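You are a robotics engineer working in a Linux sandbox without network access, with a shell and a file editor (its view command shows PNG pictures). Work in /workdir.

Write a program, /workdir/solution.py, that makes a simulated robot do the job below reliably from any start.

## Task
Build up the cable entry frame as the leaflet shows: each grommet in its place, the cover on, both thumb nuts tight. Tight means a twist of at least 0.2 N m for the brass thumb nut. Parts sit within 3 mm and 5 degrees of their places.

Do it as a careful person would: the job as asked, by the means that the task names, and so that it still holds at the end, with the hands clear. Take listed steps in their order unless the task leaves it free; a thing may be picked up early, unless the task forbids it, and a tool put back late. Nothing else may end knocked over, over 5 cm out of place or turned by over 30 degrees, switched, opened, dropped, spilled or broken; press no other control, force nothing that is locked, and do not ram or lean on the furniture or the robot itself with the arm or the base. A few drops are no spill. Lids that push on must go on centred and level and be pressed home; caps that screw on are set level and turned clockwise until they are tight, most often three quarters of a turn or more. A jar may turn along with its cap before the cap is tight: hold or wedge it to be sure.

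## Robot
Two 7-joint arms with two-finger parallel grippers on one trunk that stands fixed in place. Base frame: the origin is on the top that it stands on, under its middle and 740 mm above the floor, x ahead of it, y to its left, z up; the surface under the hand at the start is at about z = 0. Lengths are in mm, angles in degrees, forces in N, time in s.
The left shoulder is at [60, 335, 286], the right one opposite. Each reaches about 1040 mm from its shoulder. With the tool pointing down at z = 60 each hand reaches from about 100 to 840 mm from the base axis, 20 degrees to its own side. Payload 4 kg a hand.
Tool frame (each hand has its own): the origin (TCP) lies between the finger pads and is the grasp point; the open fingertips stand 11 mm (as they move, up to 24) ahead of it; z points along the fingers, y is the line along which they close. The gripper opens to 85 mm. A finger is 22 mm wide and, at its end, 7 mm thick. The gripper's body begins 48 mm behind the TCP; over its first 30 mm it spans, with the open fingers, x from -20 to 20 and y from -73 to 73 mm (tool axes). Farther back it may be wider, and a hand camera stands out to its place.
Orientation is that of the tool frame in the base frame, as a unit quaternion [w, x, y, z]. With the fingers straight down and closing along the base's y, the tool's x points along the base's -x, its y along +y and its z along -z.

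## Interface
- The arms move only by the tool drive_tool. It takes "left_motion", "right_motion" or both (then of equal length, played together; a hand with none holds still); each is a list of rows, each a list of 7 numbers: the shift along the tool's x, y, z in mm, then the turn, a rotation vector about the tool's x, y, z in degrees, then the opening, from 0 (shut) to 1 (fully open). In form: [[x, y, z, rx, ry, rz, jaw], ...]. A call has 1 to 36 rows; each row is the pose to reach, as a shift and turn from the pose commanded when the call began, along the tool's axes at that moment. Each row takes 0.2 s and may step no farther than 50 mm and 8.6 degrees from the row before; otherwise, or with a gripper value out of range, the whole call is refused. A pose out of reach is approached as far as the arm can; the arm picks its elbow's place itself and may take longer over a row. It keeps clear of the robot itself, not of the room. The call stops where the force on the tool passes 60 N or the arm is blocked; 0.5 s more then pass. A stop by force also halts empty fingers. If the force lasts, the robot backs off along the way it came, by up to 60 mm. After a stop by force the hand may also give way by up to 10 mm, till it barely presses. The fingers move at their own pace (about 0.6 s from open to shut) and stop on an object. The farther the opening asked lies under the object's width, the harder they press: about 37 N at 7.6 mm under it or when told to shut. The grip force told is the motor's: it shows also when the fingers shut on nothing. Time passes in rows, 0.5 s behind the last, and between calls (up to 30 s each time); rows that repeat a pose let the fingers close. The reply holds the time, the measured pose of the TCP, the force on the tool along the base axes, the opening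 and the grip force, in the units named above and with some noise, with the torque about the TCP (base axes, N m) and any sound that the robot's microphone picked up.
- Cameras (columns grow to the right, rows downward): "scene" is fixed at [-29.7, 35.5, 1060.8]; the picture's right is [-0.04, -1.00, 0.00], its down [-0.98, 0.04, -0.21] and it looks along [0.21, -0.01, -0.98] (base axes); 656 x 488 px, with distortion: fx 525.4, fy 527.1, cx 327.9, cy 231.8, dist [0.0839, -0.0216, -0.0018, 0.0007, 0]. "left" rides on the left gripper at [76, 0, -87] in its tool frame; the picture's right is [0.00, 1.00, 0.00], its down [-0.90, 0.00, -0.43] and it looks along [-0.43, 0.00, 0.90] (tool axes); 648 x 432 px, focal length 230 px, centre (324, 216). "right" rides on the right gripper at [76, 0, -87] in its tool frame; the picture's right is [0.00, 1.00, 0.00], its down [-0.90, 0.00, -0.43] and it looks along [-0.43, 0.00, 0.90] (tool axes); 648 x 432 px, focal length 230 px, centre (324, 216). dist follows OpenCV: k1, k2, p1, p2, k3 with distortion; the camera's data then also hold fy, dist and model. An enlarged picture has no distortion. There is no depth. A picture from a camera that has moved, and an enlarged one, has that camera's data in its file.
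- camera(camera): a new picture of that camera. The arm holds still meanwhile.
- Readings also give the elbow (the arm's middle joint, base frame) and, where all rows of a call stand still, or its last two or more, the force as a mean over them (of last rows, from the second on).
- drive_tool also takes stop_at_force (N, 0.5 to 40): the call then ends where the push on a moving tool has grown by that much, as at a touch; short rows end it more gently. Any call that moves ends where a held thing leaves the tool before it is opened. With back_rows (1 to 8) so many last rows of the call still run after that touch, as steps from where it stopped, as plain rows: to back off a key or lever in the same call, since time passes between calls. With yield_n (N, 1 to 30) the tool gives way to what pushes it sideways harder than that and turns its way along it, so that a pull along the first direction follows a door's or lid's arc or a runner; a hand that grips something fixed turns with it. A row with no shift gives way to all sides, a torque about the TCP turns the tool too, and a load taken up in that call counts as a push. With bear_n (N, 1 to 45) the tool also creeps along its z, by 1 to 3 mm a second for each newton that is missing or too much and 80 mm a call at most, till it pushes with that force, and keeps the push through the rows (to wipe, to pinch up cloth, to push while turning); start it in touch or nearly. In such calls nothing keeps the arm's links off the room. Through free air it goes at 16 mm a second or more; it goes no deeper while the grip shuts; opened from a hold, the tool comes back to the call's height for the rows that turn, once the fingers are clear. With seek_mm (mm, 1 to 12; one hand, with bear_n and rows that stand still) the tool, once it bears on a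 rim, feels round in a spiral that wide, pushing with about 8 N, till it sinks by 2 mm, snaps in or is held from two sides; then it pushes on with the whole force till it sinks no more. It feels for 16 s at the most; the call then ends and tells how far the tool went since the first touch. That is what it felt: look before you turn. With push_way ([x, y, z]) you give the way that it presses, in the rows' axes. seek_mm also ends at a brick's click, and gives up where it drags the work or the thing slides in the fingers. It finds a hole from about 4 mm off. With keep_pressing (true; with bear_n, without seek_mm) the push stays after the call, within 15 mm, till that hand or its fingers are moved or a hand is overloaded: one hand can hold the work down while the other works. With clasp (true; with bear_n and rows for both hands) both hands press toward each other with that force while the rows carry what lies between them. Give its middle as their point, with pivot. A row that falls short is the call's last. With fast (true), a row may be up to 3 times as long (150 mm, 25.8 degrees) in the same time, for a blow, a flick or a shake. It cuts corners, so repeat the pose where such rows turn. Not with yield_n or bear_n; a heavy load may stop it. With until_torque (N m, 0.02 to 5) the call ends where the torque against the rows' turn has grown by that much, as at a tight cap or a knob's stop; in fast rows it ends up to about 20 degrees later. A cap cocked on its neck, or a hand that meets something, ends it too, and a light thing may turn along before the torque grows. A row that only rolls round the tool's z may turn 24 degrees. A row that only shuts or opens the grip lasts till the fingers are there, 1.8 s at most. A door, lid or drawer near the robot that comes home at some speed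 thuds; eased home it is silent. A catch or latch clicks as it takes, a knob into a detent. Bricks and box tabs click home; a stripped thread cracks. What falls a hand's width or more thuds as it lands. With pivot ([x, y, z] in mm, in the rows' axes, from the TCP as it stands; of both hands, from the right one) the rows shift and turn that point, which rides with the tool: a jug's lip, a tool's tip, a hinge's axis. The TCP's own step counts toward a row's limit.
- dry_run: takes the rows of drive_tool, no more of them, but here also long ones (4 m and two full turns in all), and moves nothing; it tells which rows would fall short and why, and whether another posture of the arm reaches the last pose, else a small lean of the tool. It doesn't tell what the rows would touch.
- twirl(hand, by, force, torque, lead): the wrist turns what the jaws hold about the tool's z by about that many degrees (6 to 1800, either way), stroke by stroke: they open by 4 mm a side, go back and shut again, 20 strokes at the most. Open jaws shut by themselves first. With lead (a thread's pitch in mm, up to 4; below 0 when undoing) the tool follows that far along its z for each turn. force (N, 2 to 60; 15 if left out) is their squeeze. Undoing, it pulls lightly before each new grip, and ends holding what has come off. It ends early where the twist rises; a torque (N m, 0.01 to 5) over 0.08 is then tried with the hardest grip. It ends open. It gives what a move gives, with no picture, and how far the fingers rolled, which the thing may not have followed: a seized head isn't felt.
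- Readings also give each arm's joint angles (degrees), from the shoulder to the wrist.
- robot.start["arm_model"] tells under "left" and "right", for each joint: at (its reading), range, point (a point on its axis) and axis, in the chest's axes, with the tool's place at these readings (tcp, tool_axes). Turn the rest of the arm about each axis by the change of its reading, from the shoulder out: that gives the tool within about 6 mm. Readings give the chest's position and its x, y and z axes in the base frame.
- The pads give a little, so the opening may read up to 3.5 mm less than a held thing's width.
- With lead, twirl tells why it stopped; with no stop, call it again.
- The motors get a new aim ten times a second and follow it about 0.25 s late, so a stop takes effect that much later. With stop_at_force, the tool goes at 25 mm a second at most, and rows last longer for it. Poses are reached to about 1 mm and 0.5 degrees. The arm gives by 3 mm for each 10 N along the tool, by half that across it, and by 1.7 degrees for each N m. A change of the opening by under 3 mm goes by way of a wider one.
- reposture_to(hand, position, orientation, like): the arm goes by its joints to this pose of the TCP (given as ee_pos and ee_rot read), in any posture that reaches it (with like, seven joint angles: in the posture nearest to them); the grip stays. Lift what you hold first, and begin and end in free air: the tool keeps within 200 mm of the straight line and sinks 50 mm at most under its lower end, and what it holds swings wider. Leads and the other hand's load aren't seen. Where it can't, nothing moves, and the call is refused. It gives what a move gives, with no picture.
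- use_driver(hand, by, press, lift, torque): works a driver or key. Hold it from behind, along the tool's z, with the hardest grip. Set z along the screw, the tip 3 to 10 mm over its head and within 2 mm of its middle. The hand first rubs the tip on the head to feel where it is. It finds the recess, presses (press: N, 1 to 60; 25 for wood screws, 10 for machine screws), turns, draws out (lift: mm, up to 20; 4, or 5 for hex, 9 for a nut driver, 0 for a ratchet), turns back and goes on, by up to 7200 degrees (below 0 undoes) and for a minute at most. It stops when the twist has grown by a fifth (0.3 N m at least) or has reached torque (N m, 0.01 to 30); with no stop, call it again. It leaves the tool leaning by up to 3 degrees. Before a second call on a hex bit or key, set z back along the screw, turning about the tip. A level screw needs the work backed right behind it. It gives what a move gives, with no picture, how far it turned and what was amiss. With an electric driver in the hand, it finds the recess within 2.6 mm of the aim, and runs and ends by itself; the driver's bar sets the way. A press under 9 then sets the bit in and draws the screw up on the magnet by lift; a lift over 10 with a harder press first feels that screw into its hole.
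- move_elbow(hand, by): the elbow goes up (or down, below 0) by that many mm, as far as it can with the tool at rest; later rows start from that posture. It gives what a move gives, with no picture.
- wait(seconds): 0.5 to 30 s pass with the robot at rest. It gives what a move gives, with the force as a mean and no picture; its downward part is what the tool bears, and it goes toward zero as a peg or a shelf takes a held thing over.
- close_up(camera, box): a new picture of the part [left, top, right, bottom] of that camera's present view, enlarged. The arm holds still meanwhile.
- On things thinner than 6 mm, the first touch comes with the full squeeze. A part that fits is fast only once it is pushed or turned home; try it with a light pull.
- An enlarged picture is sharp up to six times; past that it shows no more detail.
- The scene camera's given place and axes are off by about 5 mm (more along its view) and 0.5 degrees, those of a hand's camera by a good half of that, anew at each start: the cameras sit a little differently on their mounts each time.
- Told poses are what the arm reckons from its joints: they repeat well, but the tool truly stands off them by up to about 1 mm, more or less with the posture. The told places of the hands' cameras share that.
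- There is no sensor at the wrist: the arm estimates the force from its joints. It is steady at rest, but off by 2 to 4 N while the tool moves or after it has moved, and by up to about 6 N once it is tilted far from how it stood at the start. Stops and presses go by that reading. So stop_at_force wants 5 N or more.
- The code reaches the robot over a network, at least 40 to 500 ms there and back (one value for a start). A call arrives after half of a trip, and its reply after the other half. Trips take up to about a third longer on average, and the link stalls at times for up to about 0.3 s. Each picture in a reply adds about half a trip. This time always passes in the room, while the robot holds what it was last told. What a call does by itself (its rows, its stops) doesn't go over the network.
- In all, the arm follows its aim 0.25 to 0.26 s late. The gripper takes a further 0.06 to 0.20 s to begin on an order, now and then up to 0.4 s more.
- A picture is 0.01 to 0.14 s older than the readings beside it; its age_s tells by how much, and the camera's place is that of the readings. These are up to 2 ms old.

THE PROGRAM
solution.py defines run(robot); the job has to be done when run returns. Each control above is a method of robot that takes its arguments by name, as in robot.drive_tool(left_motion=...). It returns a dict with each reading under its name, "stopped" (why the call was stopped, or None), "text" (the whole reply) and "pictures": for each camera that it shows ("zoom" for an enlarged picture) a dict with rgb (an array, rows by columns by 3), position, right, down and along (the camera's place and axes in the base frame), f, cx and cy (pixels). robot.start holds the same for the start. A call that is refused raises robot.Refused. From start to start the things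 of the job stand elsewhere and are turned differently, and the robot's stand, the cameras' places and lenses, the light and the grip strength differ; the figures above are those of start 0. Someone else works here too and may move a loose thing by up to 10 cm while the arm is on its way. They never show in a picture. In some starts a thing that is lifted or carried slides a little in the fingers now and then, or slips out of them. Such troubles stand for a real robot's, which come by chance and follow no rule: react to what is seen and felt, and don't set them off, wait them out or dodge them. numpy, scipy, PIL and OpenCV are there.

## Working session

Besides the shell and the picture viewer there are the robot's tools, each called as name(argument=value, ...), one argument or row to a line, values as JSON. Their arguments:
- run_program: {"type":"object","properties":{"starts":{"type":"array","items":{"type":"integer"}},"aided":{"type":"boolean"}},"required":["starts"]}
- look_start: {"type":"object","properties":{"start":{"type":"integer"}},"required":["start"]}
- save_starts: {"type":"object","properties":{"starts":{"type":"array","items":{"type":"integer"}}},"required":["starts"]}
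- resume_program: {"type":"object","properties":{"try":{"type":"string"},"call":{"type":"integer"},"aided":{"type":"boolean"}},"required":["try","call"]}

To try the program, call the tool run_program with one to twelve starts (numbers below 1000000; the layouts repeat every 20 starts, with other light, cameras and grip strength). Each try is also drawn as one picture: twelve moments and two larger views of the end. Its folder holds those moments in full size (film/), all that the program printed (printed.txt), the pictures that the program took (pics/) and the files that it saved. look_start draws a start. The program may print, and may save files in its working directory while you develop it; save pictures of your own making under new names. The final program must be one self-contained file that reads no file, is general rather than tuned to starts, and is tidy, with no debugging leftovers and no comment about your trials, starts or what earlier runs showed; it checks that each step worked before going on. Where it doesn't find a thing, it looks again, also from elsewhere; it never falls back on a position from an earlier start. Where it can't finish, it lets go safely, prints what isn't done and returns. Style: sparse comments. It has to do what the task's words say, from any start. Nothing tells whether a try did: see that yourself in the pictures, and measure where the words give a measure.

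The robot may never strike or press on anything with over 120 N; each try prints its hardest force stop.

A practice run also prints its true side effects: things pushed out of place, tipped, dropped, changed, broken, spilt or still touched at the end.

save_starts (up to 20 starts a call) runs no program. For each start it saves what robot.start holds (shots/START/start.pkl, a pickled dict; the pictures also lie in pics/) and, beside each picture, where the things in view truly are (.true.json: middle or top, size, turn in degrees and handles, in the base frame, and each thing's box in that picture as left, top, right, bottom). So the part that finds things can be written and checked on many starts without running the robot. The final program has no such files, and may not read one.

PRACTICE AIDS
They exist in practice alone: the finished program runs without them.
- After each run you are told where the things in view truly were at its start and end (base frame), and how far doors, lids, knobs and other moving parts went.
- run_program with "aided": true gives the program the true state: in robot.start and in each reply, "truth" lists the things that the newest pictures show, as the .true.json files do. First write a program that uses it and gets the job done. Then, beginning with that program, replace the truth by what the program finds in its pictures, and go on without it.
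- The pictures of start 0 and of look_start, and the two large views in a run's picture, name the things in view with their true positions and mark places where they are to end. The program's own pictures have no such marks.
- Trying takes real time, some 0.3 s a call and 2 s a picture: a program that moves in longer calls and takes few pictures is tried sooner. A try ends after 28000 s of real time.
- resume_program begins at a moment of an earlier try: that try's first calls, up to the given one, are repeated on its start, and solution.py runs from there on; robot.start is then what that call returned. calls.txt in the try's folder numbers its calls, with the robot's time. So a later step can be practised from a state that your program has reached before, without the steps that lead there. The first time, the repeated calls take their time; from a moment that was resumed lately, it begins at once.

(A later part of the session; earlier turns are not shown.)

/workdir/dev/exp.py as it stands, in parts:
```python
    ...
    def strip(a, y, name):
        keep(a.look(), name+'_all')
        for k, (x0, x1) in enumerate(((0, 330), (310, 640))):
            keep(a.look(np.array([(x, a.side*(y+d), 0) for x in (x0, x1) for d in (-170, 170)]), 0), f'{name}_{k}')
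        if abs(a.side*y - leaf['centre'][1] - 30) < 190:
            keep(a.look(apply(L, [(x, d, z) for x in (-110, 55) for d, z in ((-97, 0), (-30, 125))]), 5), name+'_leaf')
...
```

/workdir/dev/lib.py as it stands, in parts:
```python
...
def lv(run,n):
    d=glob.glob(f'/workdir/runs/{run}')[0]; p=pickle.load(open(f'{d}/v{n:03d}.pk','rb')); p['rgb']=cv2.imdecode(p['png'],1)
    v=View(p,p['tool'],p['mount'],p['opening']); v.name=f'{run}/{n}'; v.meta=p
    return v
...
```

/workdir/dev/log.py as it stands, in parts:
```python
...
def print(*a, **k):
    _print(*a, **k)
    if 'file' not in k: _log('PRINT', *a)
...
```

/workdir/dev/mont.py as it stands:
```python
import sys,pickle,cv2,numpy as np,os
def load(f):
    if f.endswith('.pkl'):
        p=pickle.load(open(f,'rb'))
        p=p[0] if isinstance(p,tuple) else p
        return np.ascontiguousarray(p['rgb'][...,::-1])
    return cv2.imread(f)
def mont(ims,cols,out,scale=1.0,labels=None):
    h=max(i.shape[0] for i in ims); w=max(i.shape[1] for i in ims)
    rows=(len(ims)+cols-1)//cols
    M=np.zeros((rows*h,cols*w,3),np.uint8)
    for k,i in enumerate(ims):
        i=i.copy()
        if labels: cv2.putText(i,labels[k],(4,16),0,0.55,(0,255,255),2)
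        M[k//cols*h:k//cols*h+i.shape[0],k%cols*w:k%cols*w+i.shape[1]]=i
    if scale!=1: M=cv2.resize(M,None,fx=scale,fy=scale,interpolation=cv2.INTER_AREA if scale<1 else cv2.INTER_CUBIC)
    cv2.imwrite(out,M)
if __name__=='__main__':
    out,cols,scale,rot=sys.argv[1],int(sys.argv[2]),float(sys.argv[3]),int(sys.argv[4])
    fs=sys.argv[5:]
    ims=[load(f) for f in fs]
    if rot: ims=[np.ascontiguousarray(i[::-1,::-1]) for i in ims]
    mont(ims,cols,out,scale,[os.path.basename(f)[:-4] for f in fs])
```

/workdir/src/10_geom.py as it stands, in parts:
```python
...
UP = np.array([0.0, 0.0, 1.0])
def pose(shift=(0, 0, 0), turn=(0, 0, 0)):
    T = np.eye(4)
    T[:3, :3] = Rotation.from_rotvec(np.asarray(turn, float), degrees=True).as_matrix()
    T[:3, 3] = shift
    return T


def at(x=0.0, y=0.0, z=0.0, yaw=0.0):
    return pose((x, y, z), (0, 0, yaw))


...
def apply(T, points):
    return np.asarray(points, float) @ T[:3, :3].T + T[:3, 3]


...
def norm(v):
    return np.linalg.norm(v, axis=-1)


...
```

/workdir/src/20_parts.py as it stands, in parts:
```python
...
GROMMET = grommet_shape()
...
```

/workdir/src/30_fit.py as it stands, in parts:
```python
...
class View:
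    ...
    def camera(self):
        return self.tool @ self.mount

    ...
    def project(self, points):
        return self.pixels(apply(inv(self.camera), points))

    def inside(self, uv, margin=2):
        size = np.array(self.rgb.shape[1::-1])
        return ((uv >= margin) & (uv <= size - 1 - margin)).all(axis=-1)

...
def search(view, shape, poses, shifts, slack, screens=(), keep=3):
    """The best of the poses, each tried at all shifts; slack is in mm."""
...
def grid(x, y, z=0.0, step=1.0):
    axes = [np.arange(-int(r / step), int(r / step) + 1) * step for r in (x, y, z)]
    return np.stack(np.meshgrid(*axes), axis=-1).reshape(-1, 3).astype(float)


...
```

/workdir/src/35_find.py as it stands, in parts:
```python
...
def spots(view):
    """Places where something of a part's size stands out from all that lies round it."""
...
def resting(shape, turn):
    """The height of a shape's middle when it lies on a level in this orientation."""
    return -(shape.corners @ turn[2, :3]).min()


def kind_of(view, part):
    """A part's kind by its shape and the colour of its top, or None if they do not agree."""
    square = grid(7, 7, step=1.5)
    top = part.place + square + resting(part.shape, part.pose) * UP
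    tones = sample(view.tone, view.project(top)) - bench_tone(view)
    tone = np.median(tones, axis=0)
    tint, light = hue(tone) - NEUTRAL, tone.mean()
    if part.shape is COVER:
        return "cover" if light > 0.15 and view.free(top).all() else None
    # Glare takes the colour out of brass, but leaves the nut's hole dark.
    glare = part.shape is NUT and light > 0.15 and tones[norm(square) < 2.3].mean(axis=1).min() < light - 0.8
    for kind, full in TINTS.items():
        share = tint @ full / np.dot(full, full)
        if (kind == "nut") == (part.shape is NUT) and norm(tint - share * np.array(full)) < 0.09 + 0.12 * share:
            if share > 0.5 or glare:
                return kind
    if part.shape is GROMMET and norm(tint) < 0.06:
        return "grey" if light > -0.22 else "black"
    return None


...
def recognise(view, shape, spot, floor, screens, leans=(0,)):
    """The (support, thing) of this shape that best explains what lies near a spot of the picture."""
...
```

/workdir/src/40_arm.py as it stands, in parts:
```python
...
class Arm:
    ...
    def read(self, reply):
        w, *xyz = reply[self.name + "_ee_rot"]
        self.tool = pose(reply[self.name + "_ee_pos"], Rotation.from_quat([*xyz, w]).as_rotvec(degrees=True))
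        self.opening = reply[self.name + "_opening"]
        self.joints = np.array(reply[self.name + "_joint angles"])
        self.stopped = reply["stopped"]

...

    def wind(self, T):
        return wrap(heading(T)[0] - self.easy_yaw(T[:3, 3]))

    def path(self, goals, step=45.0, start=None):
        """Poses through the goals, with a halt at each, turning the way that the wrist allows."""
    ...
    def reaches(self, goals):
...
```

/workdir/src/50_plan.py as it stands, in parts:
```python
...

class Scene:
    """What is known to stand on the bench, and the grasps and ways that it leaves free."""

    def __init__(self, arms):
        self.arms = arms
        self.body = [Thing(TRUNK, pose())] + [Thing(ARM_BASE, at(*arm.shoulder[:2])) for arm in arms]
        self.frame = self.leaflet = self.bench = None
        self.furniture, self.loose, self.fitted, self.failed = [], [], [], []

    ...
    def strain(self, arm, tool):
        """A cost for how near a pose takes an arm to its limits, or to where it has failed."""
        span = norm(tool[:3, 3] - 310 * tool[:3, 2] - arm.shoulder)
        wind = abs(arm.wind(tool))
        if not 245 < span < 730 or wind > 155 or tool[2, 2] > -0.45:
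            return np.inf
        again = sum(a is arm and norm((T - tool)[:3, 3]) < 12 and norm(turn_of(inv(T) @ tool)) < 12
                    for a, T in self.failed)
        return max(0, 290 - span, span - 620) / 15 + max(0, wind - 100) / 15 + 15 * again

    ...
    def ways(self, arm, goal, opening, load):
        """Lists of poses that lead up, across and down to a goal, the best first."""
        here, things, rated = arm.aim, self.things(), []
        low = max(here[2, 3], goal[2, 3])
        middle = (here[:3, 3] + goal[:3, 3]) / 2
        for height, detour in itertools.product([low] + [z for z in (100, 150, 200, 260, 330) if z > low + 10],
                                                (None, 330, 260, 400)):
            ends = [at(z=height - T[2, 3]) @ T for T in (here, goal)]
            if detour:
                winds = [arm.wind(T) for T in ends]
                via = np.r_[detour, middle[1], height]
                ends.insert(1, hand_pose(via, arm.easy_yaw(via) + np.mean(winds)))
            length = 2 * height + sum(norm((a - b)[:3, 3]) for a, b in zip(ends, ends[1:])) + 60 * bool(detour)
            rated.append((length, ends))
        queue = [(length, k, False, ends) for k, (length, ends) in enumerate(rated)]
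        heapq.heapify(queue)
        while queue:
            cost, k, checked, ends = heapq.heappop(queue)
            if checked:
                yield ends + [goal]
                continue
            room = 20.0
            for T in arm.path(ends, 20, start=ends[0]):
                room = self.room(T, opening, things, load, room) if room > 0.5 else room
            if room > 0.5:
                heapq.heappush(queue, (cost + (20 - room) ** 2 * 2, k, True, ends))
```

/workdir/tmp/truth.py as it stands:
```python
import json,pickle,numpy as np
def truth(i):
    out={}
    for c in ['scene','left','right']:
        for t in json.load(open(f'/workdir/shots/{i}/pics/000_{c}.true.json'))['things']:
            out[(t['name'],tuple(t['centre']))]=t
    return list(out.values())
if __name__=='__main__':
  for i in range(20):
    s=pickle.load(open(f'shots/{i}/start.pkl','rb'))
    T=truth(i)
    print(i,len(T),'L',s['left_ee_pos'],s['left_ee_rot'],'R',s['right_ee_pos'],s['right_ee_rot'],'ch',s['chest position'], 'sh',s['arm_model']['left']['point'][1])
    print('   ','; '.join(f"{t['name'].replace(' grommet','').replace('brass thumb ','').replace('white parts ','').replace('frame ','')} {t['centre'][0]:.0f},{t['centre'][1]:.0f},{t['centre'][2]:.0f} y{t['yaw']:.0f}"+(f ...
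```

```bash
cd /workdir && python - <<'E'
p='src/50_plan.py'; s=open(p).read()
s=s.replace('''class Scene:''','''def lifted(arm, tool, height):
    """A tool pose raised to a height, or as far as the arm reaches."""
    wrist = arm.wrist(tool)
    most = np.sqrt(max(0, 715 ** 2 - wrist[:2] @ wrist[:2])) - wrist[2]
    return at(z=max(0, min(height - tool[2, 3], most))) @ tool


class Scene:''')
s=s.replace('''        span = norm(tool[:3, 3] - 310 * tool[:3, 2] - arm.shoulder)
        wind = abs(arm.wind(tool))
''','''        span, wind = norm(arm.wrist(tool)), abs(arm.wind(tool))
''')
s=s.replace('''ends = [at(z=height - T[2, 3]) @ T for T in (here, goal)]''','''ends = [lifted(arm, T, height) for T in (here, goal)]''')
s=s.replace('''for T in arm.path(ends, 20, start=ends[0]):''','''for T in arm.path(ends[1:], 20, start=ends[0]):''')
open(p,'w').write(s)
p='src/40_arm.py'; s=open(p).read()
s=s.replace('''    def wind(self, T):''','''    def wrist(self, T):
        """Where the wrist stands from the shoulder at a tool pose."""
        return T[:3, 3] - 310 * T[:3, 2] - self.shoulder

    def wind(self, T):''')
open(p,'w').write(s)
E
cat runs/017_start38/printed.txt | cut -c1-200; cat dev/lib.py; cat tmp/e1.py
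```

```text
The leaflet shows, from the mark on: bottom row grey blue black grey red - top row green red grey blue black
INJECT 322 side green
Looking again: injected slip
INJECT 467 rib grey
Looking again: injected slip
Looking again: nothing is seen of: grey grommet
Looking again: nothing is seen of: grey grommet
Looking again: nothing is seen of: grey grommet
Looking again: nothing is seen of: grey grommet
Looking again: nothing is seen of: grey grommet
Looking again: nothing is seen of: grey grommet
Looking again: nothing is seen of: grey grommet
Looking again: nothing is seen of: grey grommet
Looking again: nothing is seen of: grey grommet
Looking again: nothing is seen of: grey grommet
Looking again: nothing is seen of: grey grommet
Not done, still to be fitted: grey grommet, cover, nut, nut
t 1864 cpu 1329 looks 167 mem 338
import glob,pickle,os,json
for _f in sorted(glob.glob('/workdir/src/*.py')):
    exec(compile(open(_f).read(),_f,'exec'))
np.set_printoptions(precision=2,suppress=True,linewidth=200)
import sys; sys.path.insert(0,'/workdir/dev')
from mont import mont
M0=np.eye(4); M0[:3,:3]=np.c_[[0,1,0],[-0.9028,0,-0.43],[-0.43,0,0.9028]]; M0[:3,:3]=Rotation.from_matrix(M0[:3,:3]).as_matrix(); M0[:3,3]=[76.3,0,-86.8]
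def oldview(f,h,mount=None):
    p,s=pickle.load(open(f,'rb'))
    C=Rotation.from_matrix(np.c_[p['right'],p['down'],p['along']]).as_matrix()
    T=np.eye(4); T[:3,:3]=C@M0[:3,:3].T; T[:3,3]=s[h+'_ee_pos']
    v=View(p,T,M0 if mount is None else mount,s[h+'_opening']); v.name=os.path.basename(f)[:-4]
    return v
def draw(view,items,scale=1,rot=True,col=(0,255,0)):
    im=np.ascontiguousarray(view.rgb[...,::-1])
    im=cv2.resize(im,None,fx=scale,fy=scale,interpolation=cv2.INTER_CUBIC)
    for shape,local,screens in items:
        i,uv,n,size,sc=outline(view,shape,local,screens)
        for u in uv: cv2.circle(im,tuple(np.round(((u+.5)*scale-.5)*16).astype(int).tolist()),14,col,-1,cv2.LINE_AA,4)
    return np.ascontiguousarray(im[::-1,::-1]) if rot else im
def fitdims(terms,x0,spread,reaches):
    """like fit but shapes may change with x"""
    x0=np.array(x0,float);x=x0.copy();spread=np.array(spread,float)
    for reach in reaches:
        found=[]
        for view,shape,local,screens in terms(x):
            i,uv,n,size,scale=outline(view,shape,local,screens)
            if len(i)==0: found.append((shape.index[i],shape.share[i],uv,n,size,size,size+1)); continue
            off,st=nearest_edges(view,uv,n,max(2,reach*np.median(scale)))
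            found.append((shape.index[i],shape.share[i],uv+off[:,None]*n,n,size,np.clip((st-.012)/.03,0,1),scale))
        size,trust,scale=(np.concatenate([f[k] for f in found]) for k in(4,5,6))
        def misfit(y):
            o=[]
            for (view,shape,local,_),f in zip(terms(y),found):
                e=shape.edges[f[0]];p=e[:,0]+(e[:,1]-e[:,0])*f[1][:,None]
                o.append(((view.pixels(apply(local,p))-f[2])*f[3]).sum(1))
            return np.concatenate(o)/scale
        err=misfit(x);J=np.stack([(misfit(x+.01*e)-err)/.01 for e in np.eye(len(x))],1)
        width=np.maximum(.35*reach,.6/scale);step=np.zeros(len(x))
        for _ in range(6):
            w=size*trust/(1+((err+J@step)/width)**2)**2/(3*width)**2
            H=J.T@(J*w[:,None])+np.diag(spread**-2)
            step=-np.linalg.solve(H,J.T@(w*err)+(x-x0)/spread**2)
        x=x+step
        sup=(size*np.minimum(1,3*trust)*(np.abs(err+J@step)<np.maximum(.3,1/scale))).sum()/size.sum()
    return x,sup,np.sqrt(np.diag(np.linalg.inv(H)))
def ldv(f,mount=None):
    p=pickle.load(open(f,'rb'))
    v=View(p,p['tool'],p['mount'] if mount is None else mount,p['opening']); v.name=os.path.basename(f)[:-4]
    return v
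sys.path.insert(0,'/workdir/tmp')
from truth import truth
def rdir(i): return f'/workdir/runs/{"010" if i<10 else "011"}_start{i}'
POSES=('left_out','left_in','right_in','right_out')
def sviews(i,kinds=('0','1')): return [ldv(f'{rdir(i)}/{p}_{k}.pkl') for p in POSES for k in kinds]
def ortho(views,res=2.0,z=0,xr=(-100,760),yr=(-760,760)):
    X,Y=np.meshgrid(np.arange(xr[1],xr[0],-res),np.arange(yr[1],yr[0],-res),indexing='ij')
    P=np.stack([X,Y,np.full_like(X,z)],-1)
    out=np.zeros(P.shape,np.uint8);best=np.full(X.shape,1e9)
    for v in views:
        uv=v.project(P);ok=v.inside(uv,0)
        d=norm(P-v.on_level(np.array([324,216.]),z))+(2000 if v.f<240 else 0)
        if v.f<240: ok&=uv[...,1]<255
        ok&=d<best
        out[ok]=sample(v.rgb,uv)[ok];best[ok]=d[ok]
    return np.ascontiguousarray(out[...,::-1])
def lv(run,n):
    d=glob.glob(f'/workdir/runs/{run}')[0]; p=pickle.load(open(f'{d}/v{n:03d}.pk','rb')); p['rgb']=cv2.imdecode(p['png'],1)
    v=View(p,p['tool'],p['mount'],p['opening']); v.name=f'{run}/{n}'; v.meta=p
    return v
SH={'nut':NUT,'cover':COVER}
def show(run,ns,cols=3,out='tmp/a.png'):
    ims=[]
    for n in ns:
        im=np.ascontiguousarray(lv(run,n).rgb[::-1,::-1,::-1]); cv2.putText(im,str(n),(5,20),0,.7,(0,255,255),2); ims.append(im)
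    mont(ims,cols,out)
exec(open('dev/lib.py').read())
import time,re
class FakeArm:
    def __init__(s,side): s.shoulder=np.array([60,335*side,286.])
def first_survey(run):
    ns=[]; on=False
    for l in open(f'runs/{run}/log.txt'):
        if '> survey' in l: on=True
        elif '= survey' in l: break
        elif on and ' look ' in l: ns.append(int(l.split('look')[1].split()[0]))
    return [lv(run,n) for n in ns]
def survey(views):
    sc=Scene([FakeArm(1),FakeArm(-1)])
    bench=bare_bench(views); far, field = cells_of(bench)[:, 0].max() - 35, edge_field(views, 9)
    sc.frame=find_frame(views,field)[0]; sc.leaflet=find_leaflet(views,far)[0]
    sc.furniture=[sc.leaflet,Thing(WALL, at(max(far, sc.leaflet.corners[:, 0].max())))]
    sc.furniture+=find_trays(views,field,sc.things())
    sc.loose+=find_covers(views,field,sc.things()); sc.loose+=find_parts(views,bench,sc.things()); sc.bench=bench
    return sc
if __name__=='__main__':
  for r in sys.argv[1:]:
    i=int(r.split('start')[-1]); t0=time.process_time()
    vs=first_survey(r) if 'start' in r else sviews(i)
    sc=survey(vs)
    T=[t for t in truth(i%20) if any(k in t['name'] for k in('grommet','thumb nut','cover'))]
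    used=set(); out=[]; errs=[]; sup=[]
    for t in T:
        m=[p for p in sc.loose if norm(p.place[:2]-t['centre'][:2])<12]
        if not m: out.append('MISS '+t['name']); continue
        p=m[0]; used.add(id(p)); errs.append(norm(p.place-t['centre'])); sup.append(p.support)
        if p.kind not in t['name']: out.append(f'KIND {p.kind} for '+t['name'])
        if tilt_of(p.pose)>20 or p.pose[2,2]<0: out.append(f'TILT {p.kind}')
    out+=[f'EXTRA {p.kind} {p.support:.2f} {p.place}' for p in sc.loose if id(p) not in used]
    print(r,len(T),'maxerr %.1f minsup %.2f trays %d cpu %.0f'%(max(errs),min(sup),len(sc.furniture)-2,time.process_time()-t0),out,flush=True)
```

```bash
cd /workdir && cat > tmp/f1.py <<'E'
exec(open('dev/lib.py').read())
import re
def surveys(run):
    out=[]; on=False
    for l in open(f'runs/{run}/log.txt'):
        if '> survey' in l: on=True; out.append([float(l.split()[0]),[]])
        elif '= survey' in l: on=False
        elif on and ' look ' in l: out[-1][1].append(int(l.split('look')[1].split()[0]))
    return out
def crop(v,P,r=30,size=240):
    uv=v.project(np.array(P,float)); s=r*v.f/norm(P-v.camera[:3,3])
    M=np.array([[size/2/s,0,size/2-uv[0]*size/2/s],[0,size/2/s,size/2-uv[1]*size/2/s]])
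    im=np.ascontiguousarray(cv2.warpAffine(v.rgb,M,(size,size),flags=cv2.INTER_CUBIC)[::-1,::-1,::-1]); cv2.putText(im,v.name.split('/')[-1],(5,15),0,.5,(0,255,255),1)
    return im
if __name__=='__main__':
    run=sys.argv[1]; P=np.array(eval(sys.argv[2]),float); S=surveys(run); print(S)
    ims=[]
    for t,ns in S[int(sys.argv[3]):int(sys.argv[4])]:
        for n in ns:
            v=lv(run,n)
            if not v.inside(v.project(P),10): continue
            sp=[s for s in spots(v) if norm(s-P)<20]
            sup,p=recognise(v,GROMMET,sp[0] if sp else P,0,[])
            print(n,'spots',sp,'%.2f'%sup,p.place,p.pose[2,:3],kind_of(v,p)); ims.append(crop(v,P))
    mont(ims,5,'tmp/a.png')
E
python tmp/f1.py 017_start38 427,-120,10 2 6
```

```text
[[24.9, [4, 5, 6, 7, 8, 9, 10, 11]], [327.7, [35, 36, 37, 38, 39, 40, 41, 42]], [473.4, [52, 53, 54, 55, 56, 57, 58, 59]], [633.1, [66, 67, 68, 69, 70, 71, 72, 73]], [745.7, [76, 77, 78, 79, 80, 81, 82, 83]], [868.8, [86, 87, 88, 89, 90, 91, 92, 93]], [992.8, [96, 97, 98, 99, 100, 101, 102, 103]], [1115.8, [106, 107, 108, 109, 110, 111, 112, 113]], [1236.4, [116, 117, 118, 119, 120, 121, 122, 123]], [1355.2, [126, 127, 128, 129, 130, 131, 132, 133]], [1476.8, [136, 137, 138, 139, 140, 141, 142, 143]], [1599.4, [146, 147, 148, 149, 150, 151, 152, 153]], [1721.9, [156, 157, 158, 159, 160, 161, 162, 163]]]
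59 spots [array([ 432., -116.,   12.]), array([ 444., -130.,   12.])] 0.70 [ 427.45 -118.62    9.9 ] [ 0.08  1.   -0.01] black
67 spots [array([ 436., -112.,   12.]), array([ 422., -124.,   12.])] 0.74 [ 426.52 -119.52   10.35] [-0.04  1.   -0.02] black
83 spots [array([ 434., -118.,   12.]), array([ 416., -120.,   12.]), array([ 424., -102.,   12.])] 0.58 [ 427.06 -119.81   10.22] [-0.01  1.   -0.01] black
93 spots [array([ 434., -116.,   12.]), array([ 416., -118.,   12.])] 0.72 [ 427.07 -119.06   10.04] [ 0.07  1.   -0.02] black
```

View /workdir/tmp/a.png

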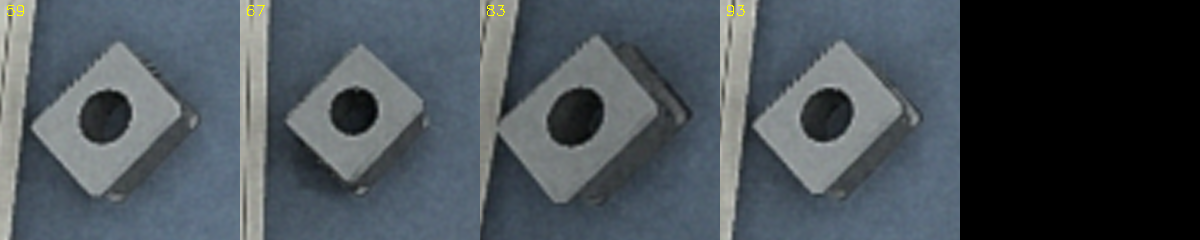

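```bash
cd /workdir && python - <<'E'
p='src/35_find.py'; s=open(p).read()
s=s.replace('''    top = part.place + square + resting(part.shape, part.pose) * UP
''','''    top = part.place + square + resting(part.shape, part.pose) * UP
    if part.shape is GROMMET and abs(part.pose[2, 1]) > 0.7:
        face = grid(10, 0, 9)
        top = apply(part.pose, face[norm(face) > 9.5] + (0, 10 * np.sign(part.pose[2, 1]), 0))
''')
open(p,'w').write(s)
E
python tmp/f1.py 017_start38 427,-120,10 2 6 | tail -4; cat runs/017_start24/printed.txt | cut -c1-200; grep -n "put_down" runs/017_start24/log.txt | head -8
```

```text
59 spots [array([ 432., -116.,   12.]), array([ 444., -130.,   12.])] 0.70 [ 427.45 -118.62    9.9 ] [ 0.08  1.   -0.01] grey
67 spots [array([ 436., -112.,   12.]), array([ 422., -124.,   12.])] 0.74 [ 426.52 -119.52   10.35] [-0.04  1.   -0.02] grey
83 spots [array([ 434., -118.,   12.]), array([ 416., -120.,   12.]), array([ 424., -102.,   12.])] 0.58 [ 427.06 -119.81   10.22] [-0.01  1.   -0.01] grey
93 spots [array([ 434., -116.,   12.]), array([ 416., -118.,   12.])] 0.72 [ 427.07 -119.06   10.04] [ 0.07  1.   -0.02] grey
The leaflet shows, from the mark on: bottom row grey blue black grey red - top row green red grey blue black
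INJECT 124 transit grey
Looking again: injected slip
INJECT 365 side red
Looking again: injected slip
Not done, still to be fitted: red grommet, cover, nut, nut
t 1328 cpu 299 looks 160 mem 341
446: 434.9   211 > put_down ()
507: 487.5   214 > put_down ()
567: 540.8   217 > put_down ()
626: 592.0   221 > put_down ()
648: 608.2   223 > put_down ()
670: 624.5   224 > put_down ()
692: 639.9   226 > put_down ()
714: 655.4   228 > put_down ()
```

```bash
cd /workdir && W=230 tmp/L 017_start24 400 412 | head -20; echo ...;  W=230 tmp/L 017_start24 580 642 | head -70
```

```text
...
 581.7 219 = over_seat 0.91 h 0.56 <blue [310.1 63.5 66.8] yaw-90.1 z[-0.0, -0.0, 1.0] s1.00>
 581.7 220 = choose (<red [421.7 191.5 10.2] yaw93.5 z[0.03, 1.0, 0.02] s0.56>, <red [-26. 0. 66.5] yaw0.0 z[0.0, 0.0, 1.0] s1.00>)
 585.3 220 recognise (0.85, < [421.5 189.1 10.5] yaw93.6 z[-0.0, 1.0, -0.0] s1.00>)
 585.3 220 = look_again <red [421.5 189.1 10.5] yaw93.6 z[-0.0, 1.0, -0.0] s1.00>
 585.3 221 > take (<grasp right [[421.5 189.2 32. ] h-86.4 [-0.2 -0.3]] w23 j37 direct=False>, <red [421.5 189.1 10.5] yaw93.6 z[-0.0, 1.0, -0.0] s1.00>)
 592.0 221 > put_down ()
 592.0 221 = measure_load [ 0.2 0. 21.4] lean [-0.1 57.3]
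 596.3 221 > release ()
 599.3 221 = choose (<red [396.6 124.4 10.5] yaw93.3 z[-0.0, 1.0, 0.0] s1.00>, <red [-26. 0. 66.5] yaw0.0 z[0.0, 0.0, 1.0] s1.00>)
 601.3 222 recognise (0.87, < [396.3 124.4 10.6] yaw93.2 z[-0.0, 1.0, -0.0] s1.00>)
 601.3 222 = look_again <red [396.3 124.4 10.6] yaw93.2 z[-0.0, 1.0, -0.0] s1.00>
 601.3 223 > take (<grasp right [[396.3 124.5 29.6] h-86.8 [-0.1 -0.3]] w23 j37 direct=False>, <red [396.3 124.4 10.6] yaw93.2 z[-0.0, 1.0, -0.0] s1.00>)
 608.2 223 > put_down ()
 608.2 223 = measure_load [ 0.4 -0. 18.7] lean [ 0.6 57.3]
 612.0 223 > release ()
 615.0 223 = choose (<red [396.1 124.5 10.5] yaw93.5 z[-0.0, 1.0, 0.0] s1.00>, <red [-26. 0. 66.5] yaw0.0 z[0.0, 0.0, 1.0] s1.00>)
 617.0 224 recognise (0.87, < [396.1 124.5 10.5] yaw93.3 z[-0.01, 1.0, -0.0] s1.00>)
 617.0 224 = look_again <red [396.1 124.5 10.5] yaw93.3 z[-0.01, 1.0, -0.0] s1.00>
 617.0 224 > take (<grasp right [[396.1 124.6 29.5] h-86.7 [-0.1 -0.3]] w23 j37 direct=False>, <red [396.1 124.5 10.5] yaw93.3 z[-0.01, 1.0, -0.0] s1.00>)
 624.5 224 > put_down ()
 624.5 225 = measure_load [ 0.1 -0. 18.4] lean [ 0. 57.3]
 628.2 225 > release ()
 631.0 225 = choose (<red [395.7 124.4 10.5] yaw93.5 z[-0.0, 1.0, -0.0] s1.00>, <red [-26. 0. 66.5] yaw0.0 z[0.0, 0.0, 1.0] s1.00>)
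 633.0 226 recognise (0.85, < [395.5 124.5 10.7] yaw93.4 z[-0.01, 1.0, -0.0] s1.00>)
 633.0 226 = look_again <red [395.5 124.5 10.7] yaw93.4 z[-0.01, 1.0, -0.0] s1.00>
 633.0 226 > take (<grasp right [[395.5 124.6 29.7] h-86.6 [-0.1 -0.3]] w23 j37 direct=False>, <red [395.5 124.5 10.7] yaw93.4 z[-0.01, 1.0, -0.0] s1.00>)
 639.9 226 > put_down ()
 639.9 226 = measure_load [ 0.1 0. 19. ] lean [ 0. 57.3]
```

```bash
cd /workdir && cat tmp/p1.py; cat runs/017_start42/printed.txt | cut -c1-200;  cat runs/017_start46/printed.txt | cut -c1-200; cat runs/017_start41/printed.txt | cut -c1-200; cat runs/017_start43/printed.txt | cut -c1-200
```

```text
exec(open('tmp/d2.py').read().split("\nif __name__")[0])
class FakeRobot:
    def __init__(s,i): s.start=pickle.load(open(f'shots/{i}/start.pkl','rb'))
def world(i):
    job=Job(FakeRobot(i)); sc=job.scene; T=truth(i)
    sc.frame=Thing(FRAME,at(*FR[i],0,-90)); sc.leaflet=screens_of(i)[0]
    sc.furniture=[sc.leaflet,Thing(WALL,at(FR[i][0]+392))]+[Thing(TRAY,at(*t['centre'][:2],0,t['yaw'])) for t in T if 'tray' in t['name']]
    for t in T:
        for key,shape in(('grommet',GROMMET),('nut',NUT),('cover',COVER)):
            if key in t['name']: sc.loose.append(Thing(shape,at(*t['centre'][:2],t['centre'][2]-.5,t['yaw']),t['name'].split()[0] if key=='grommet' else key))
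    rows=[['grey','blue','black','grey','red'],['green','red','grey','blue','black']]
    job.find_mark=lambda:0; job.read_leaflet=lambda:rows
    import io,contextlib
    with contextlib.redirect_stdout(io.StringIO()): job.prepare()
    return job
if __name__=='__main__':
  for i in range(int(sys.argv[1]), int(sys.argv[2])):
    job=world(i); sc=job.scene; sc.bench=bare_bench(sviews(i)); job.active=job.arms[0]
    for a in job.arms: a.aim=a.tool=hand_pose((300,a.side*450,330),a.side*90); a.wrist=-a.side*a.wind(a.aim)
    out=[];t0=time.time(); worst=0
    def move(arm,T,op,load=None):
        w=next(sc.ways(arm,T,op,load),None)
        arm.aim=arm.tool=T; arm.wrist=-arm.side*arm.wind(T)
        return '!' if w is None else '^%.0f'%w[0][2,3]*int(w[0][2,3]>160)+'v'*(len(w)>3)
    while job.open_seats():
        t1=time.time()
        try: part,seat=job.choose(job.open_seats()[0])
        except Trouble as e: out.append(str(e)); break
        c,g=job.plan(part,seat); arm=g.arm
        if arm is not job.active: a=job.active; a.aim=a.tool=hand_pose((300,a.side*520,330),a.side*90); a.wrist=-a.side*a.wind(a.aim)
        job.active=arm
        m=move(arm,at(z=45)@g.tool,g.jaw)
        load=part.to(inv(g.tool)@part.pose); sc.loose.remove(part); arm.opening=g.width
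        tag=f"{part.kind[:3]}{arm.name[0].upper()}"+(f" {c:.0f}" if c>3 else '')+m
        if g.direct:
            T=sc.seatings(arm,load,seat,g.width)[0]
            tag+=move(arm,at(z=135-seat.place[2]-20*(seat.shape is GROMMET))@T,g.width,load); sc.fitted.append(seat)
        else:
            T=next(sc.set_downs(arm,load,seat),None)
            tag+=f' STAGE{part.place[:2].round()} w{g.width:.0f} j{g.jaw:.0f} tilt{tilt_of(g.tool):.0f} ->'
            if T is None: out.append(tag+' NONE'); break
            tag+=str((T@load.pose)[:2,3].round())+move(arm,at(z=25)@T,g.width,load); sc.loose.append(load.to(T@load.pose))
        out.append(tag); worst=max(worst,time.time()-t1)
    print(i,'; '.join(out),'| %.1f s worst %.1f'%(time.time()-t0,worst))
The leaflet shows, from the mark on: bottom row grey blue black grey red - top row green red grey blue black
INJECT 209 over grey
Looking again: injected slip
Looking again: no hand gets at the grey grommet
INJECT 356 over black
Looking again: injected slip
Looking again: no hand gets at the black grommet
Looking again: no hand gets at the black grommet
Looking again: no hand gets at the black grommet
Looking again: no hand gets at the black grommet
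Looking again: no hand gets at the black grommet
Looking again: no hand gets at the black grommet
Looking again: no hand gets at the black grommet
Looking again: no hand gets at the black grommet
Looking again: no hand gets at the black grommet
Looking again: no hand gets at the black grommet
Not done, still to be fitted: green grommet, red grommet, grey grommet, blue grommet, black grommet, cover, nut, nut
t 1564 cpu 1731 looks 146 mem 332
The leaflet shows, from the mark on: bottom row grey blue black grey red - top row green red grey blue black
INJECT 88 side grey
Looking again: injected slip
INJECT 218 wrong blue
Looking again: injected slip
INJECT 592 side cover
Looking again: injected slip
Looking again: there is no room to take: cover
Looking again: there is no room to take: cover
Looking again: there is no room to take: cover
Looking again: there is no room to take: cover
Looking again: there is no room to take: cover
Looking again: there is no room to take: cover
Looking again: there is no room to take: cover
Looking again: there is no room to take: cover
Looking again: there is no room to take: cover
Looking again: there is no room to take: cover
Not done, still to be fitted: cover, nut, nut
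t 1009 cpu 441 looks 153 mem 336
The leaflet shows, from the mark on: bottom row grey blue black grey red - top row green red grey blue black
Looking again: the blue grommet is not where it was seen
INJECT 215 side red
Looking again: injected slip
INJECT 390 transit blue
Looking again: injected slip
Looking again: the left hand stopped: stopped in row 7 (left hand): the held thing left the tool; the commanded pose is now the measured one
INJECT 734 transit cover
Looking again: injected slip
Looking again: the left hand stopped: stopped in row 1 (left hand): the held thing left the tool; the commanded pose is now the measured one
Looking again: nothing is seen of: cover
Looking again: the cover is no longer held
Looking again: nothing is seen of: cover
Looking again: nothing is seen of: cover
INJECT 1903 transit nut
Looking again: injected slip
Done: all grommets are in place, the cover is on and both nuts are tight.
t 2304 cpu 1329 looks 226 mem 343
The leaflet shows, from the mark on: bottom row grey blue black grey red - top row green red grey blue black
INJECT 102 transit black
Looking again: injected slip
INJECT 241 wrong grey
Looking again: injected slip
Looking again: no hand gets at the grey grommet
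INJECT 511 low cover
Looking again: injected slip
INJECT 737 wrong nut
Looking again: injected slip
Done: all grommets are in place, the cover is on and both nuts are tight.
t 986 cpu 326 looks 98 mem 341
```

```bash
cd /workdir && W=250 tmp/L 017_start42 356 620 | grep -v "recognise\|over_seat" | head -50; grep -n " look " runs/017_start42/log.txt | sed -n 44,62p | awk '{print $2,$5,$6,$7}' | tr '\n' ';'
```

```text
 358.1 159 PRINT Looking again: injected slip
 358.1 159 > clear_hand ()
 358.1 159 > release (65.00)
 360.9 159 > survey ()
 367.5 159 > park (left)
 376.1 185 = survey < [309.9 89.1 -0. ] yaw-90.2 z[0.0, 0.0, 1.0] s1.00>
 376.1 185 > search_frame ()
 407.2 253 = find_strays (){'black': 1}
 407.2 253 > park (right)
 446.7 318 = find_strays (<black [297.5 87.3 70.5] yaw93.5 z[0.16, 0.17, 0.97] s1.00>){'black': 1}
 446.7 318 = choose (<black [297.5 87.3 70.5] yaw93.5 z[0.16, 0.17, 0.97] s1.00>, <black [52. 0. 66.5] yaw0.0 z[0.0, 0.0, 1.0] s1.00>)
 446.7 319 PRINT Looking again: no hand gets at the black grommet
 446.7 319 > clear_hand ()
 446.7 319 > release (65.00)
 479.6 319 > survey ()
 486.6 319 > park (left)
 495.1 347 = survey < [310.9 89.4 0.1] yaw-90.1 z[0.0, 0.0, 1.0] s1.00>
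 495.1 347 > search_frame ()
 528.0 413 = find_strays (){'black': 1}
 528.0 413 > park (right)
 567.5 474 = find_strays (<black [297.7 87.2 70.2] yaw93.2 z[0.16, 0.16, 0.97] s1.00>){'black': 1}
 567.5 474 = choose (<black [297.7 87.2 70.2] yaw93.2 z[0.16, 0.16, 0.97] s1.00>, <black [52. 0. 66.5] yaw0.0 z[0.0, 0.0, 1.0] s1.00>)
 567.5 475 PRINT Looking again: no hand gets at the black grommet
 567.5 475 > clear_hand ()
 567.5 475 > release (65.00)
 600.4 475 > survey ()
 607.5 475 > park (left)
 616.1 501 = survey < [310.6 89.4 0.1] yaw-90.2 z[0.0, 0.0, 1.0] s1.00>
 616.1 501 > search_frame ()
310.5 43 left f507;343.2 44 left f1079;363.8 45 left f502;363.8 46 left f502;367.5 47 left f502;367.5 48 left f502;372.3 49 right f507;372.3 50 right f507;376.1 51 right f507;376.1 52 right f507;407.2 53 right f690;446.7 54 left f645;482.9 55 left f502;482.9 56 left f502;486.6 57 left f502;486.6 58 left f502;491.4 59 right f507;491.4 60 right f502;495.1 61 right f507;
```

```bash
cd /workdir && python - <<'E'
exec(open('tmp/f1.py').read().split("if __name__")[0])
P=np.array([311,39,82.])
ims=[crop(lv('017_start42',n),P,70,400) for n in (45,47,52,53,54,63)]
mont(ims,3,'tmp/a.png')
E
```

```text
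(no output)
```

View /workdir/tmp/a.png

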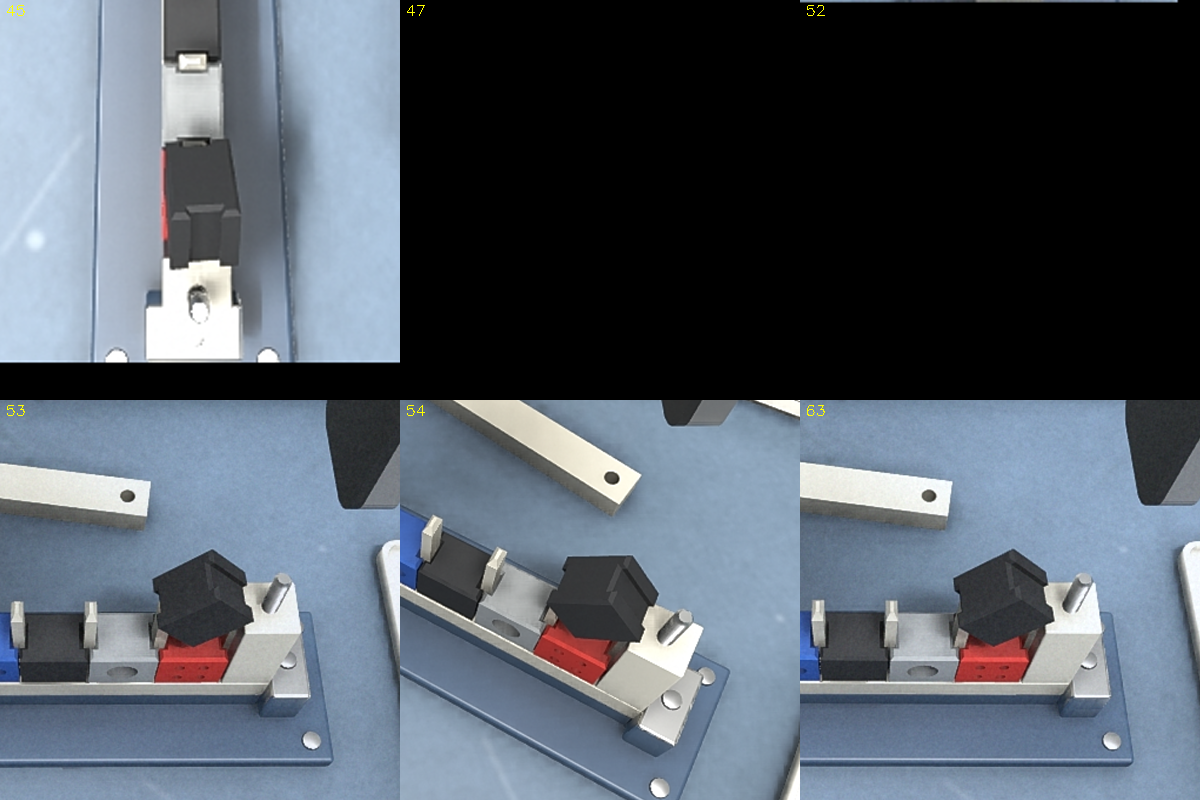

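```bash
cd /workdir && python - <<'E'
import glob,re
for f in sorted(glob.glob('runs/01[2-7]_*/log.txt')):
    t0=None; inj=False; n=0
    for l in open(f):
        if '> take' in l: t0=float(l.split()[0]); what=re.search(r', <(\w+) \[([^\]]*)\]',l); what=what.group(1),what.group(2); inj=False; seen=False; n+=1
        if 'INJECT' in l: inj=True
        if t0 and not inj and not seen and ('held thing left' in l or 'no longer held' in l or 'fingers missed' in l):
            seen=True
            m=re.search(r'follow (\w+) (\d+) \[\[([^\]]*)\]',l); r=re.search(r'row (\d+)',l)
            print(f.split('/')[1],n,what,'dt %.1f'%(float(l.split()[0])-t0), m.groups() if m else l[14:80].strip(), r and r.group(1))
E
ls runs | wc -l; ls -d runs/01[2-7]_*/ | tr '\n' ' '
```

```text
013_start24 22 ('nut', '414.9 -84.7   7.7') dt 28.4 ('right', '2', '311.  169.  150.5') 2
013_start25 14 ('nut', ' 429.9 -142.5    6.9') dt 26.8 ('left', '2', '309.1  16.5 143.7') 2
013_start25 15 ('nut', ' 225.4 -319.7    9.7') dt 10.3 RINT Looking again: the fingers missed the nut None
013_start25 16 ('nut', ' 225.1 -322.1    9.3') dt 11.8 ('left', '4', ' 220.3 -317.9   57.5') 3
013_start34 17 ('nut', ' 179.6 -189.2    7.4') dt 39.7 ('left', '13', ' 264.3 -186.   163.1') 3
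013_start36 24 ('nut', ' 357.1 -204.7    8.1') dt 30.1 ('left', '25', ' 348.3 -189.3  152.7') 7
013_start36 25 ('nut', ' 318.2 -132.5    7.1') dt 7.9 ('right', '23', ' 318.  -132.4   76. ') 2
013_start36 27 ('nut', ' 319.3 -132.9    8. ') dt 28.0 ('left', '2', ' 318.1 -132.2   54.9') 1
013_start36 34 ('nut', '300.4  28.4   2.6') dt 7.8 ('right', '12', '300.7  29.2  72.5') 1
013_start36 51 ('nut', '300.4 -20.5   3.1') dt 7.5 ('left', '12', '301.2 -20.5  72.4') 1
013_start36 57 ('nut', '299.4  52.6   2.4') dt 33.9 ('right', '12', '299.6  52.1  54.4') 12
013_start38 21 ('nut', '225.6 -40.2   7.4') dt 13.7 ('left', '26', '290.    2.2 153.3') 7
017_start41 10 ('blue', ' 259.2 -131.1   12.5') dt 10.9 ('left', '7', '227.5 -68.3  57.8') 7
017_start41 44 ('cover', ' 240.  -139.8   10.7') dt 9.8 ('left', '10', ' 239.7 -139.7   77.6') 1
017_start41 47 ('cover', ' 238.7 -138.4    9.9') dt 7.9 RINT Looking again: the cover is no longer held None
017_start48 15 ('blue', '228.7  52.6  10.8') dt 10.0 ('right', '2', '227.8  52.3  48.8') 1
017_start48 21 ('nut', ' 184.3 -313.8    7.4') dt 7.6 ('left', '18', ' 184.7 -314.8   75.7') 1
017_start56 20 ('nut', '279.8  37.6   7.1') dt 13.9 ('right', '13', '212.  -85.4 155.6') 12
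017_start56 21 ('nut', '259.4  -2.2   8. ') dt 12.2 ('left', '10', '259.1  -2.2 125.1') 1
56
runs/012_start0/ runs/012_start12/ runs/012_start3/ runs/012_start7/ runs/013_start24/ runs/013_start25/ runs/013_start27/ runs/013_start29/ runs/013_start30/ runs/013_start31/ runs/013_start32/ runs/013_start34/ runs/013_start36/ runs/013_start37/ runs/013_start38/ runs/013_start39/ runs/014_start39/ runs/015_start39/ runs/016_start39/ runs/017_start24/ runs/017_start38/ runs/017_start41/ runs/017_start42/ runs/017_start43/ runs/017_start46/ runs/017_start48/ runs/017_start56/ 
```

```bash
cd /workdir && python - <<'E'
import glob,re
def seq(run,k):
    n=0; out=[]
    for l in open(f'runs/{run}/log.txt'):
        if '> take' in l: n+=1
        if n==k:
            m=re.search(r'^ *([\d.]+).*follow (\w+) (\d+) \[\[([^\]]*)\] h(\S+).* F(\[[^\]]*\]).* o([\d.]+) g([-\d.]+) q\[[^\]]*\] (.*)',l)
            if m: out.append(f"  {m[1]} n{m[3]} {m[4]} h{m[5]} F{m[6]} o{m[7]} g{m[8]} {m[9][:70]}")
            elif 'measure_load' in l or '> take' in l or 'in_hand' in l: out.append(' '.join(l.split())[:170])
            if 'held thing left' in l: break
    print(run,k); print('\n'.join(out))
seq('013_start24',22); seq('013_start25',14); seq('013_start34',17); seq('013_start36',24); seq('013_start38',21); seq('017_start56',20)
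E
```

```text
013_start24 22
672.3 76 > take (<grasp right [[415.1 -84.9 29.1] h150.0 [-0.1 -0.5]] w25 j39 direct=True>, <nut [414.9 -84.7 7.7] yaw-0.2 z[-0.01, 0.01, 1.0] s1.00>)
687.2 77 = in_hand 1.00
687.2 77 = measure_load [-0.1 0. 21.5] lean [-0.5 0.1]
013_start25 14
370.1 37 > take (<grasp left [[ 429.9 -142.3 28.3] h90.0 [0.1 0.6]] w25 j39 direct=True>, <nut [ 429.9 -142.5 6.9] yaw-0.3 z[-0.0, -0.01, 1.0] s1.00>)
383.4 37 = in_hand 1.00
383.4 37 = measure_load [-0.8 -0.1 21.4] lean [ 0.6 -0.1]
013_start34 17
906.5 81 > take (<grasp left [[ 179.6 -189.1 28.8] h0.0 [-0.2 -0. ]] w25 j39 direct=True>, <nut [ 179.6 -189.2 7.4] yaw-0.5 z[0.0, -0.0, 1.0] s1.00>)
923.8 82 = in_hand 1.00
923.8 82 = measure_load [ 1.5 -0. 19.9] lean [-1.2 0.3]
943.8 82 = in_hand 1.00
943.8 82 = measure_load [-0.2 -0. 23.8] lean [-1.2 0.4]
013_start36 24
1235.4 105 > take (<grasp left [[ 356.9 -204.4 29.5] h90.0 [-0.7 0.8]] w25 j39 direct=True>, <nut [ 357.1 -204.7 8.1] yaw-0.4 z[0.01, -0.01, 1.0] s1.00>)
1248.6 105 = in_hand 1.00
1248.6 105 = measure_load [ 0.4 -0. 21.4] lean [ 0.6 -0.3]
1258.9 106 = in_hand 1.00
1258.9 106 = measure_load [-0.5 -0. 15.2] lean [ 0.3 -0.4]
1258.9 106 = in_hand 1.00
1258.9 106 = measure_load [-0.4 -0. 15.1] lean [ 0.3 -0.4]
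013_start38 21
782.4 100 > take (<grasp left [[225.5 -39.9 28.8] h90.0 [-0.3 0.8]] w25 j39 direct=True>, <nut [225.6 -40.2 7.4] yaw0.1 z[0.01, -0.01, 1.0] s1.00>)
017_start56 20
1270.1 414 > take (<grasp right [[279.9 37.5 31. ] h-30.0 [0.1 0.4]] w25 j39 direct=True>, <nut [279.8 37.6 7.1] yaw-0.4 z[-0.01, 0.0, 1.0] s1.00>)
  1273.8 n2 279.3  37.9  65.9 h-29.9 F[1.9, 1.6, 0.4] o39.2 g0.1   
  1276.4 n2 279.6  37.8  31.4 h-29.9 F[3.8, 0.5, 2.9] o39.2 g0.0   
  1278.2 n2 279.7  37.8  31.6 h-29.9 F[3.8, -0.3, 4.3] o25.5 g26.4   
  1280.0 n4 280.1  37.7  76.  h-29.9 F[2.6, 0.1, 2.8] o25.5 g26.3   
  1284.0 n13 212.  -85.4 155.6 h9.9 F[0.5, 1.4, 0.8] o16.4 g0.1 FAILED stopped in row 12 (right hand): the held thing left the tool; t
```

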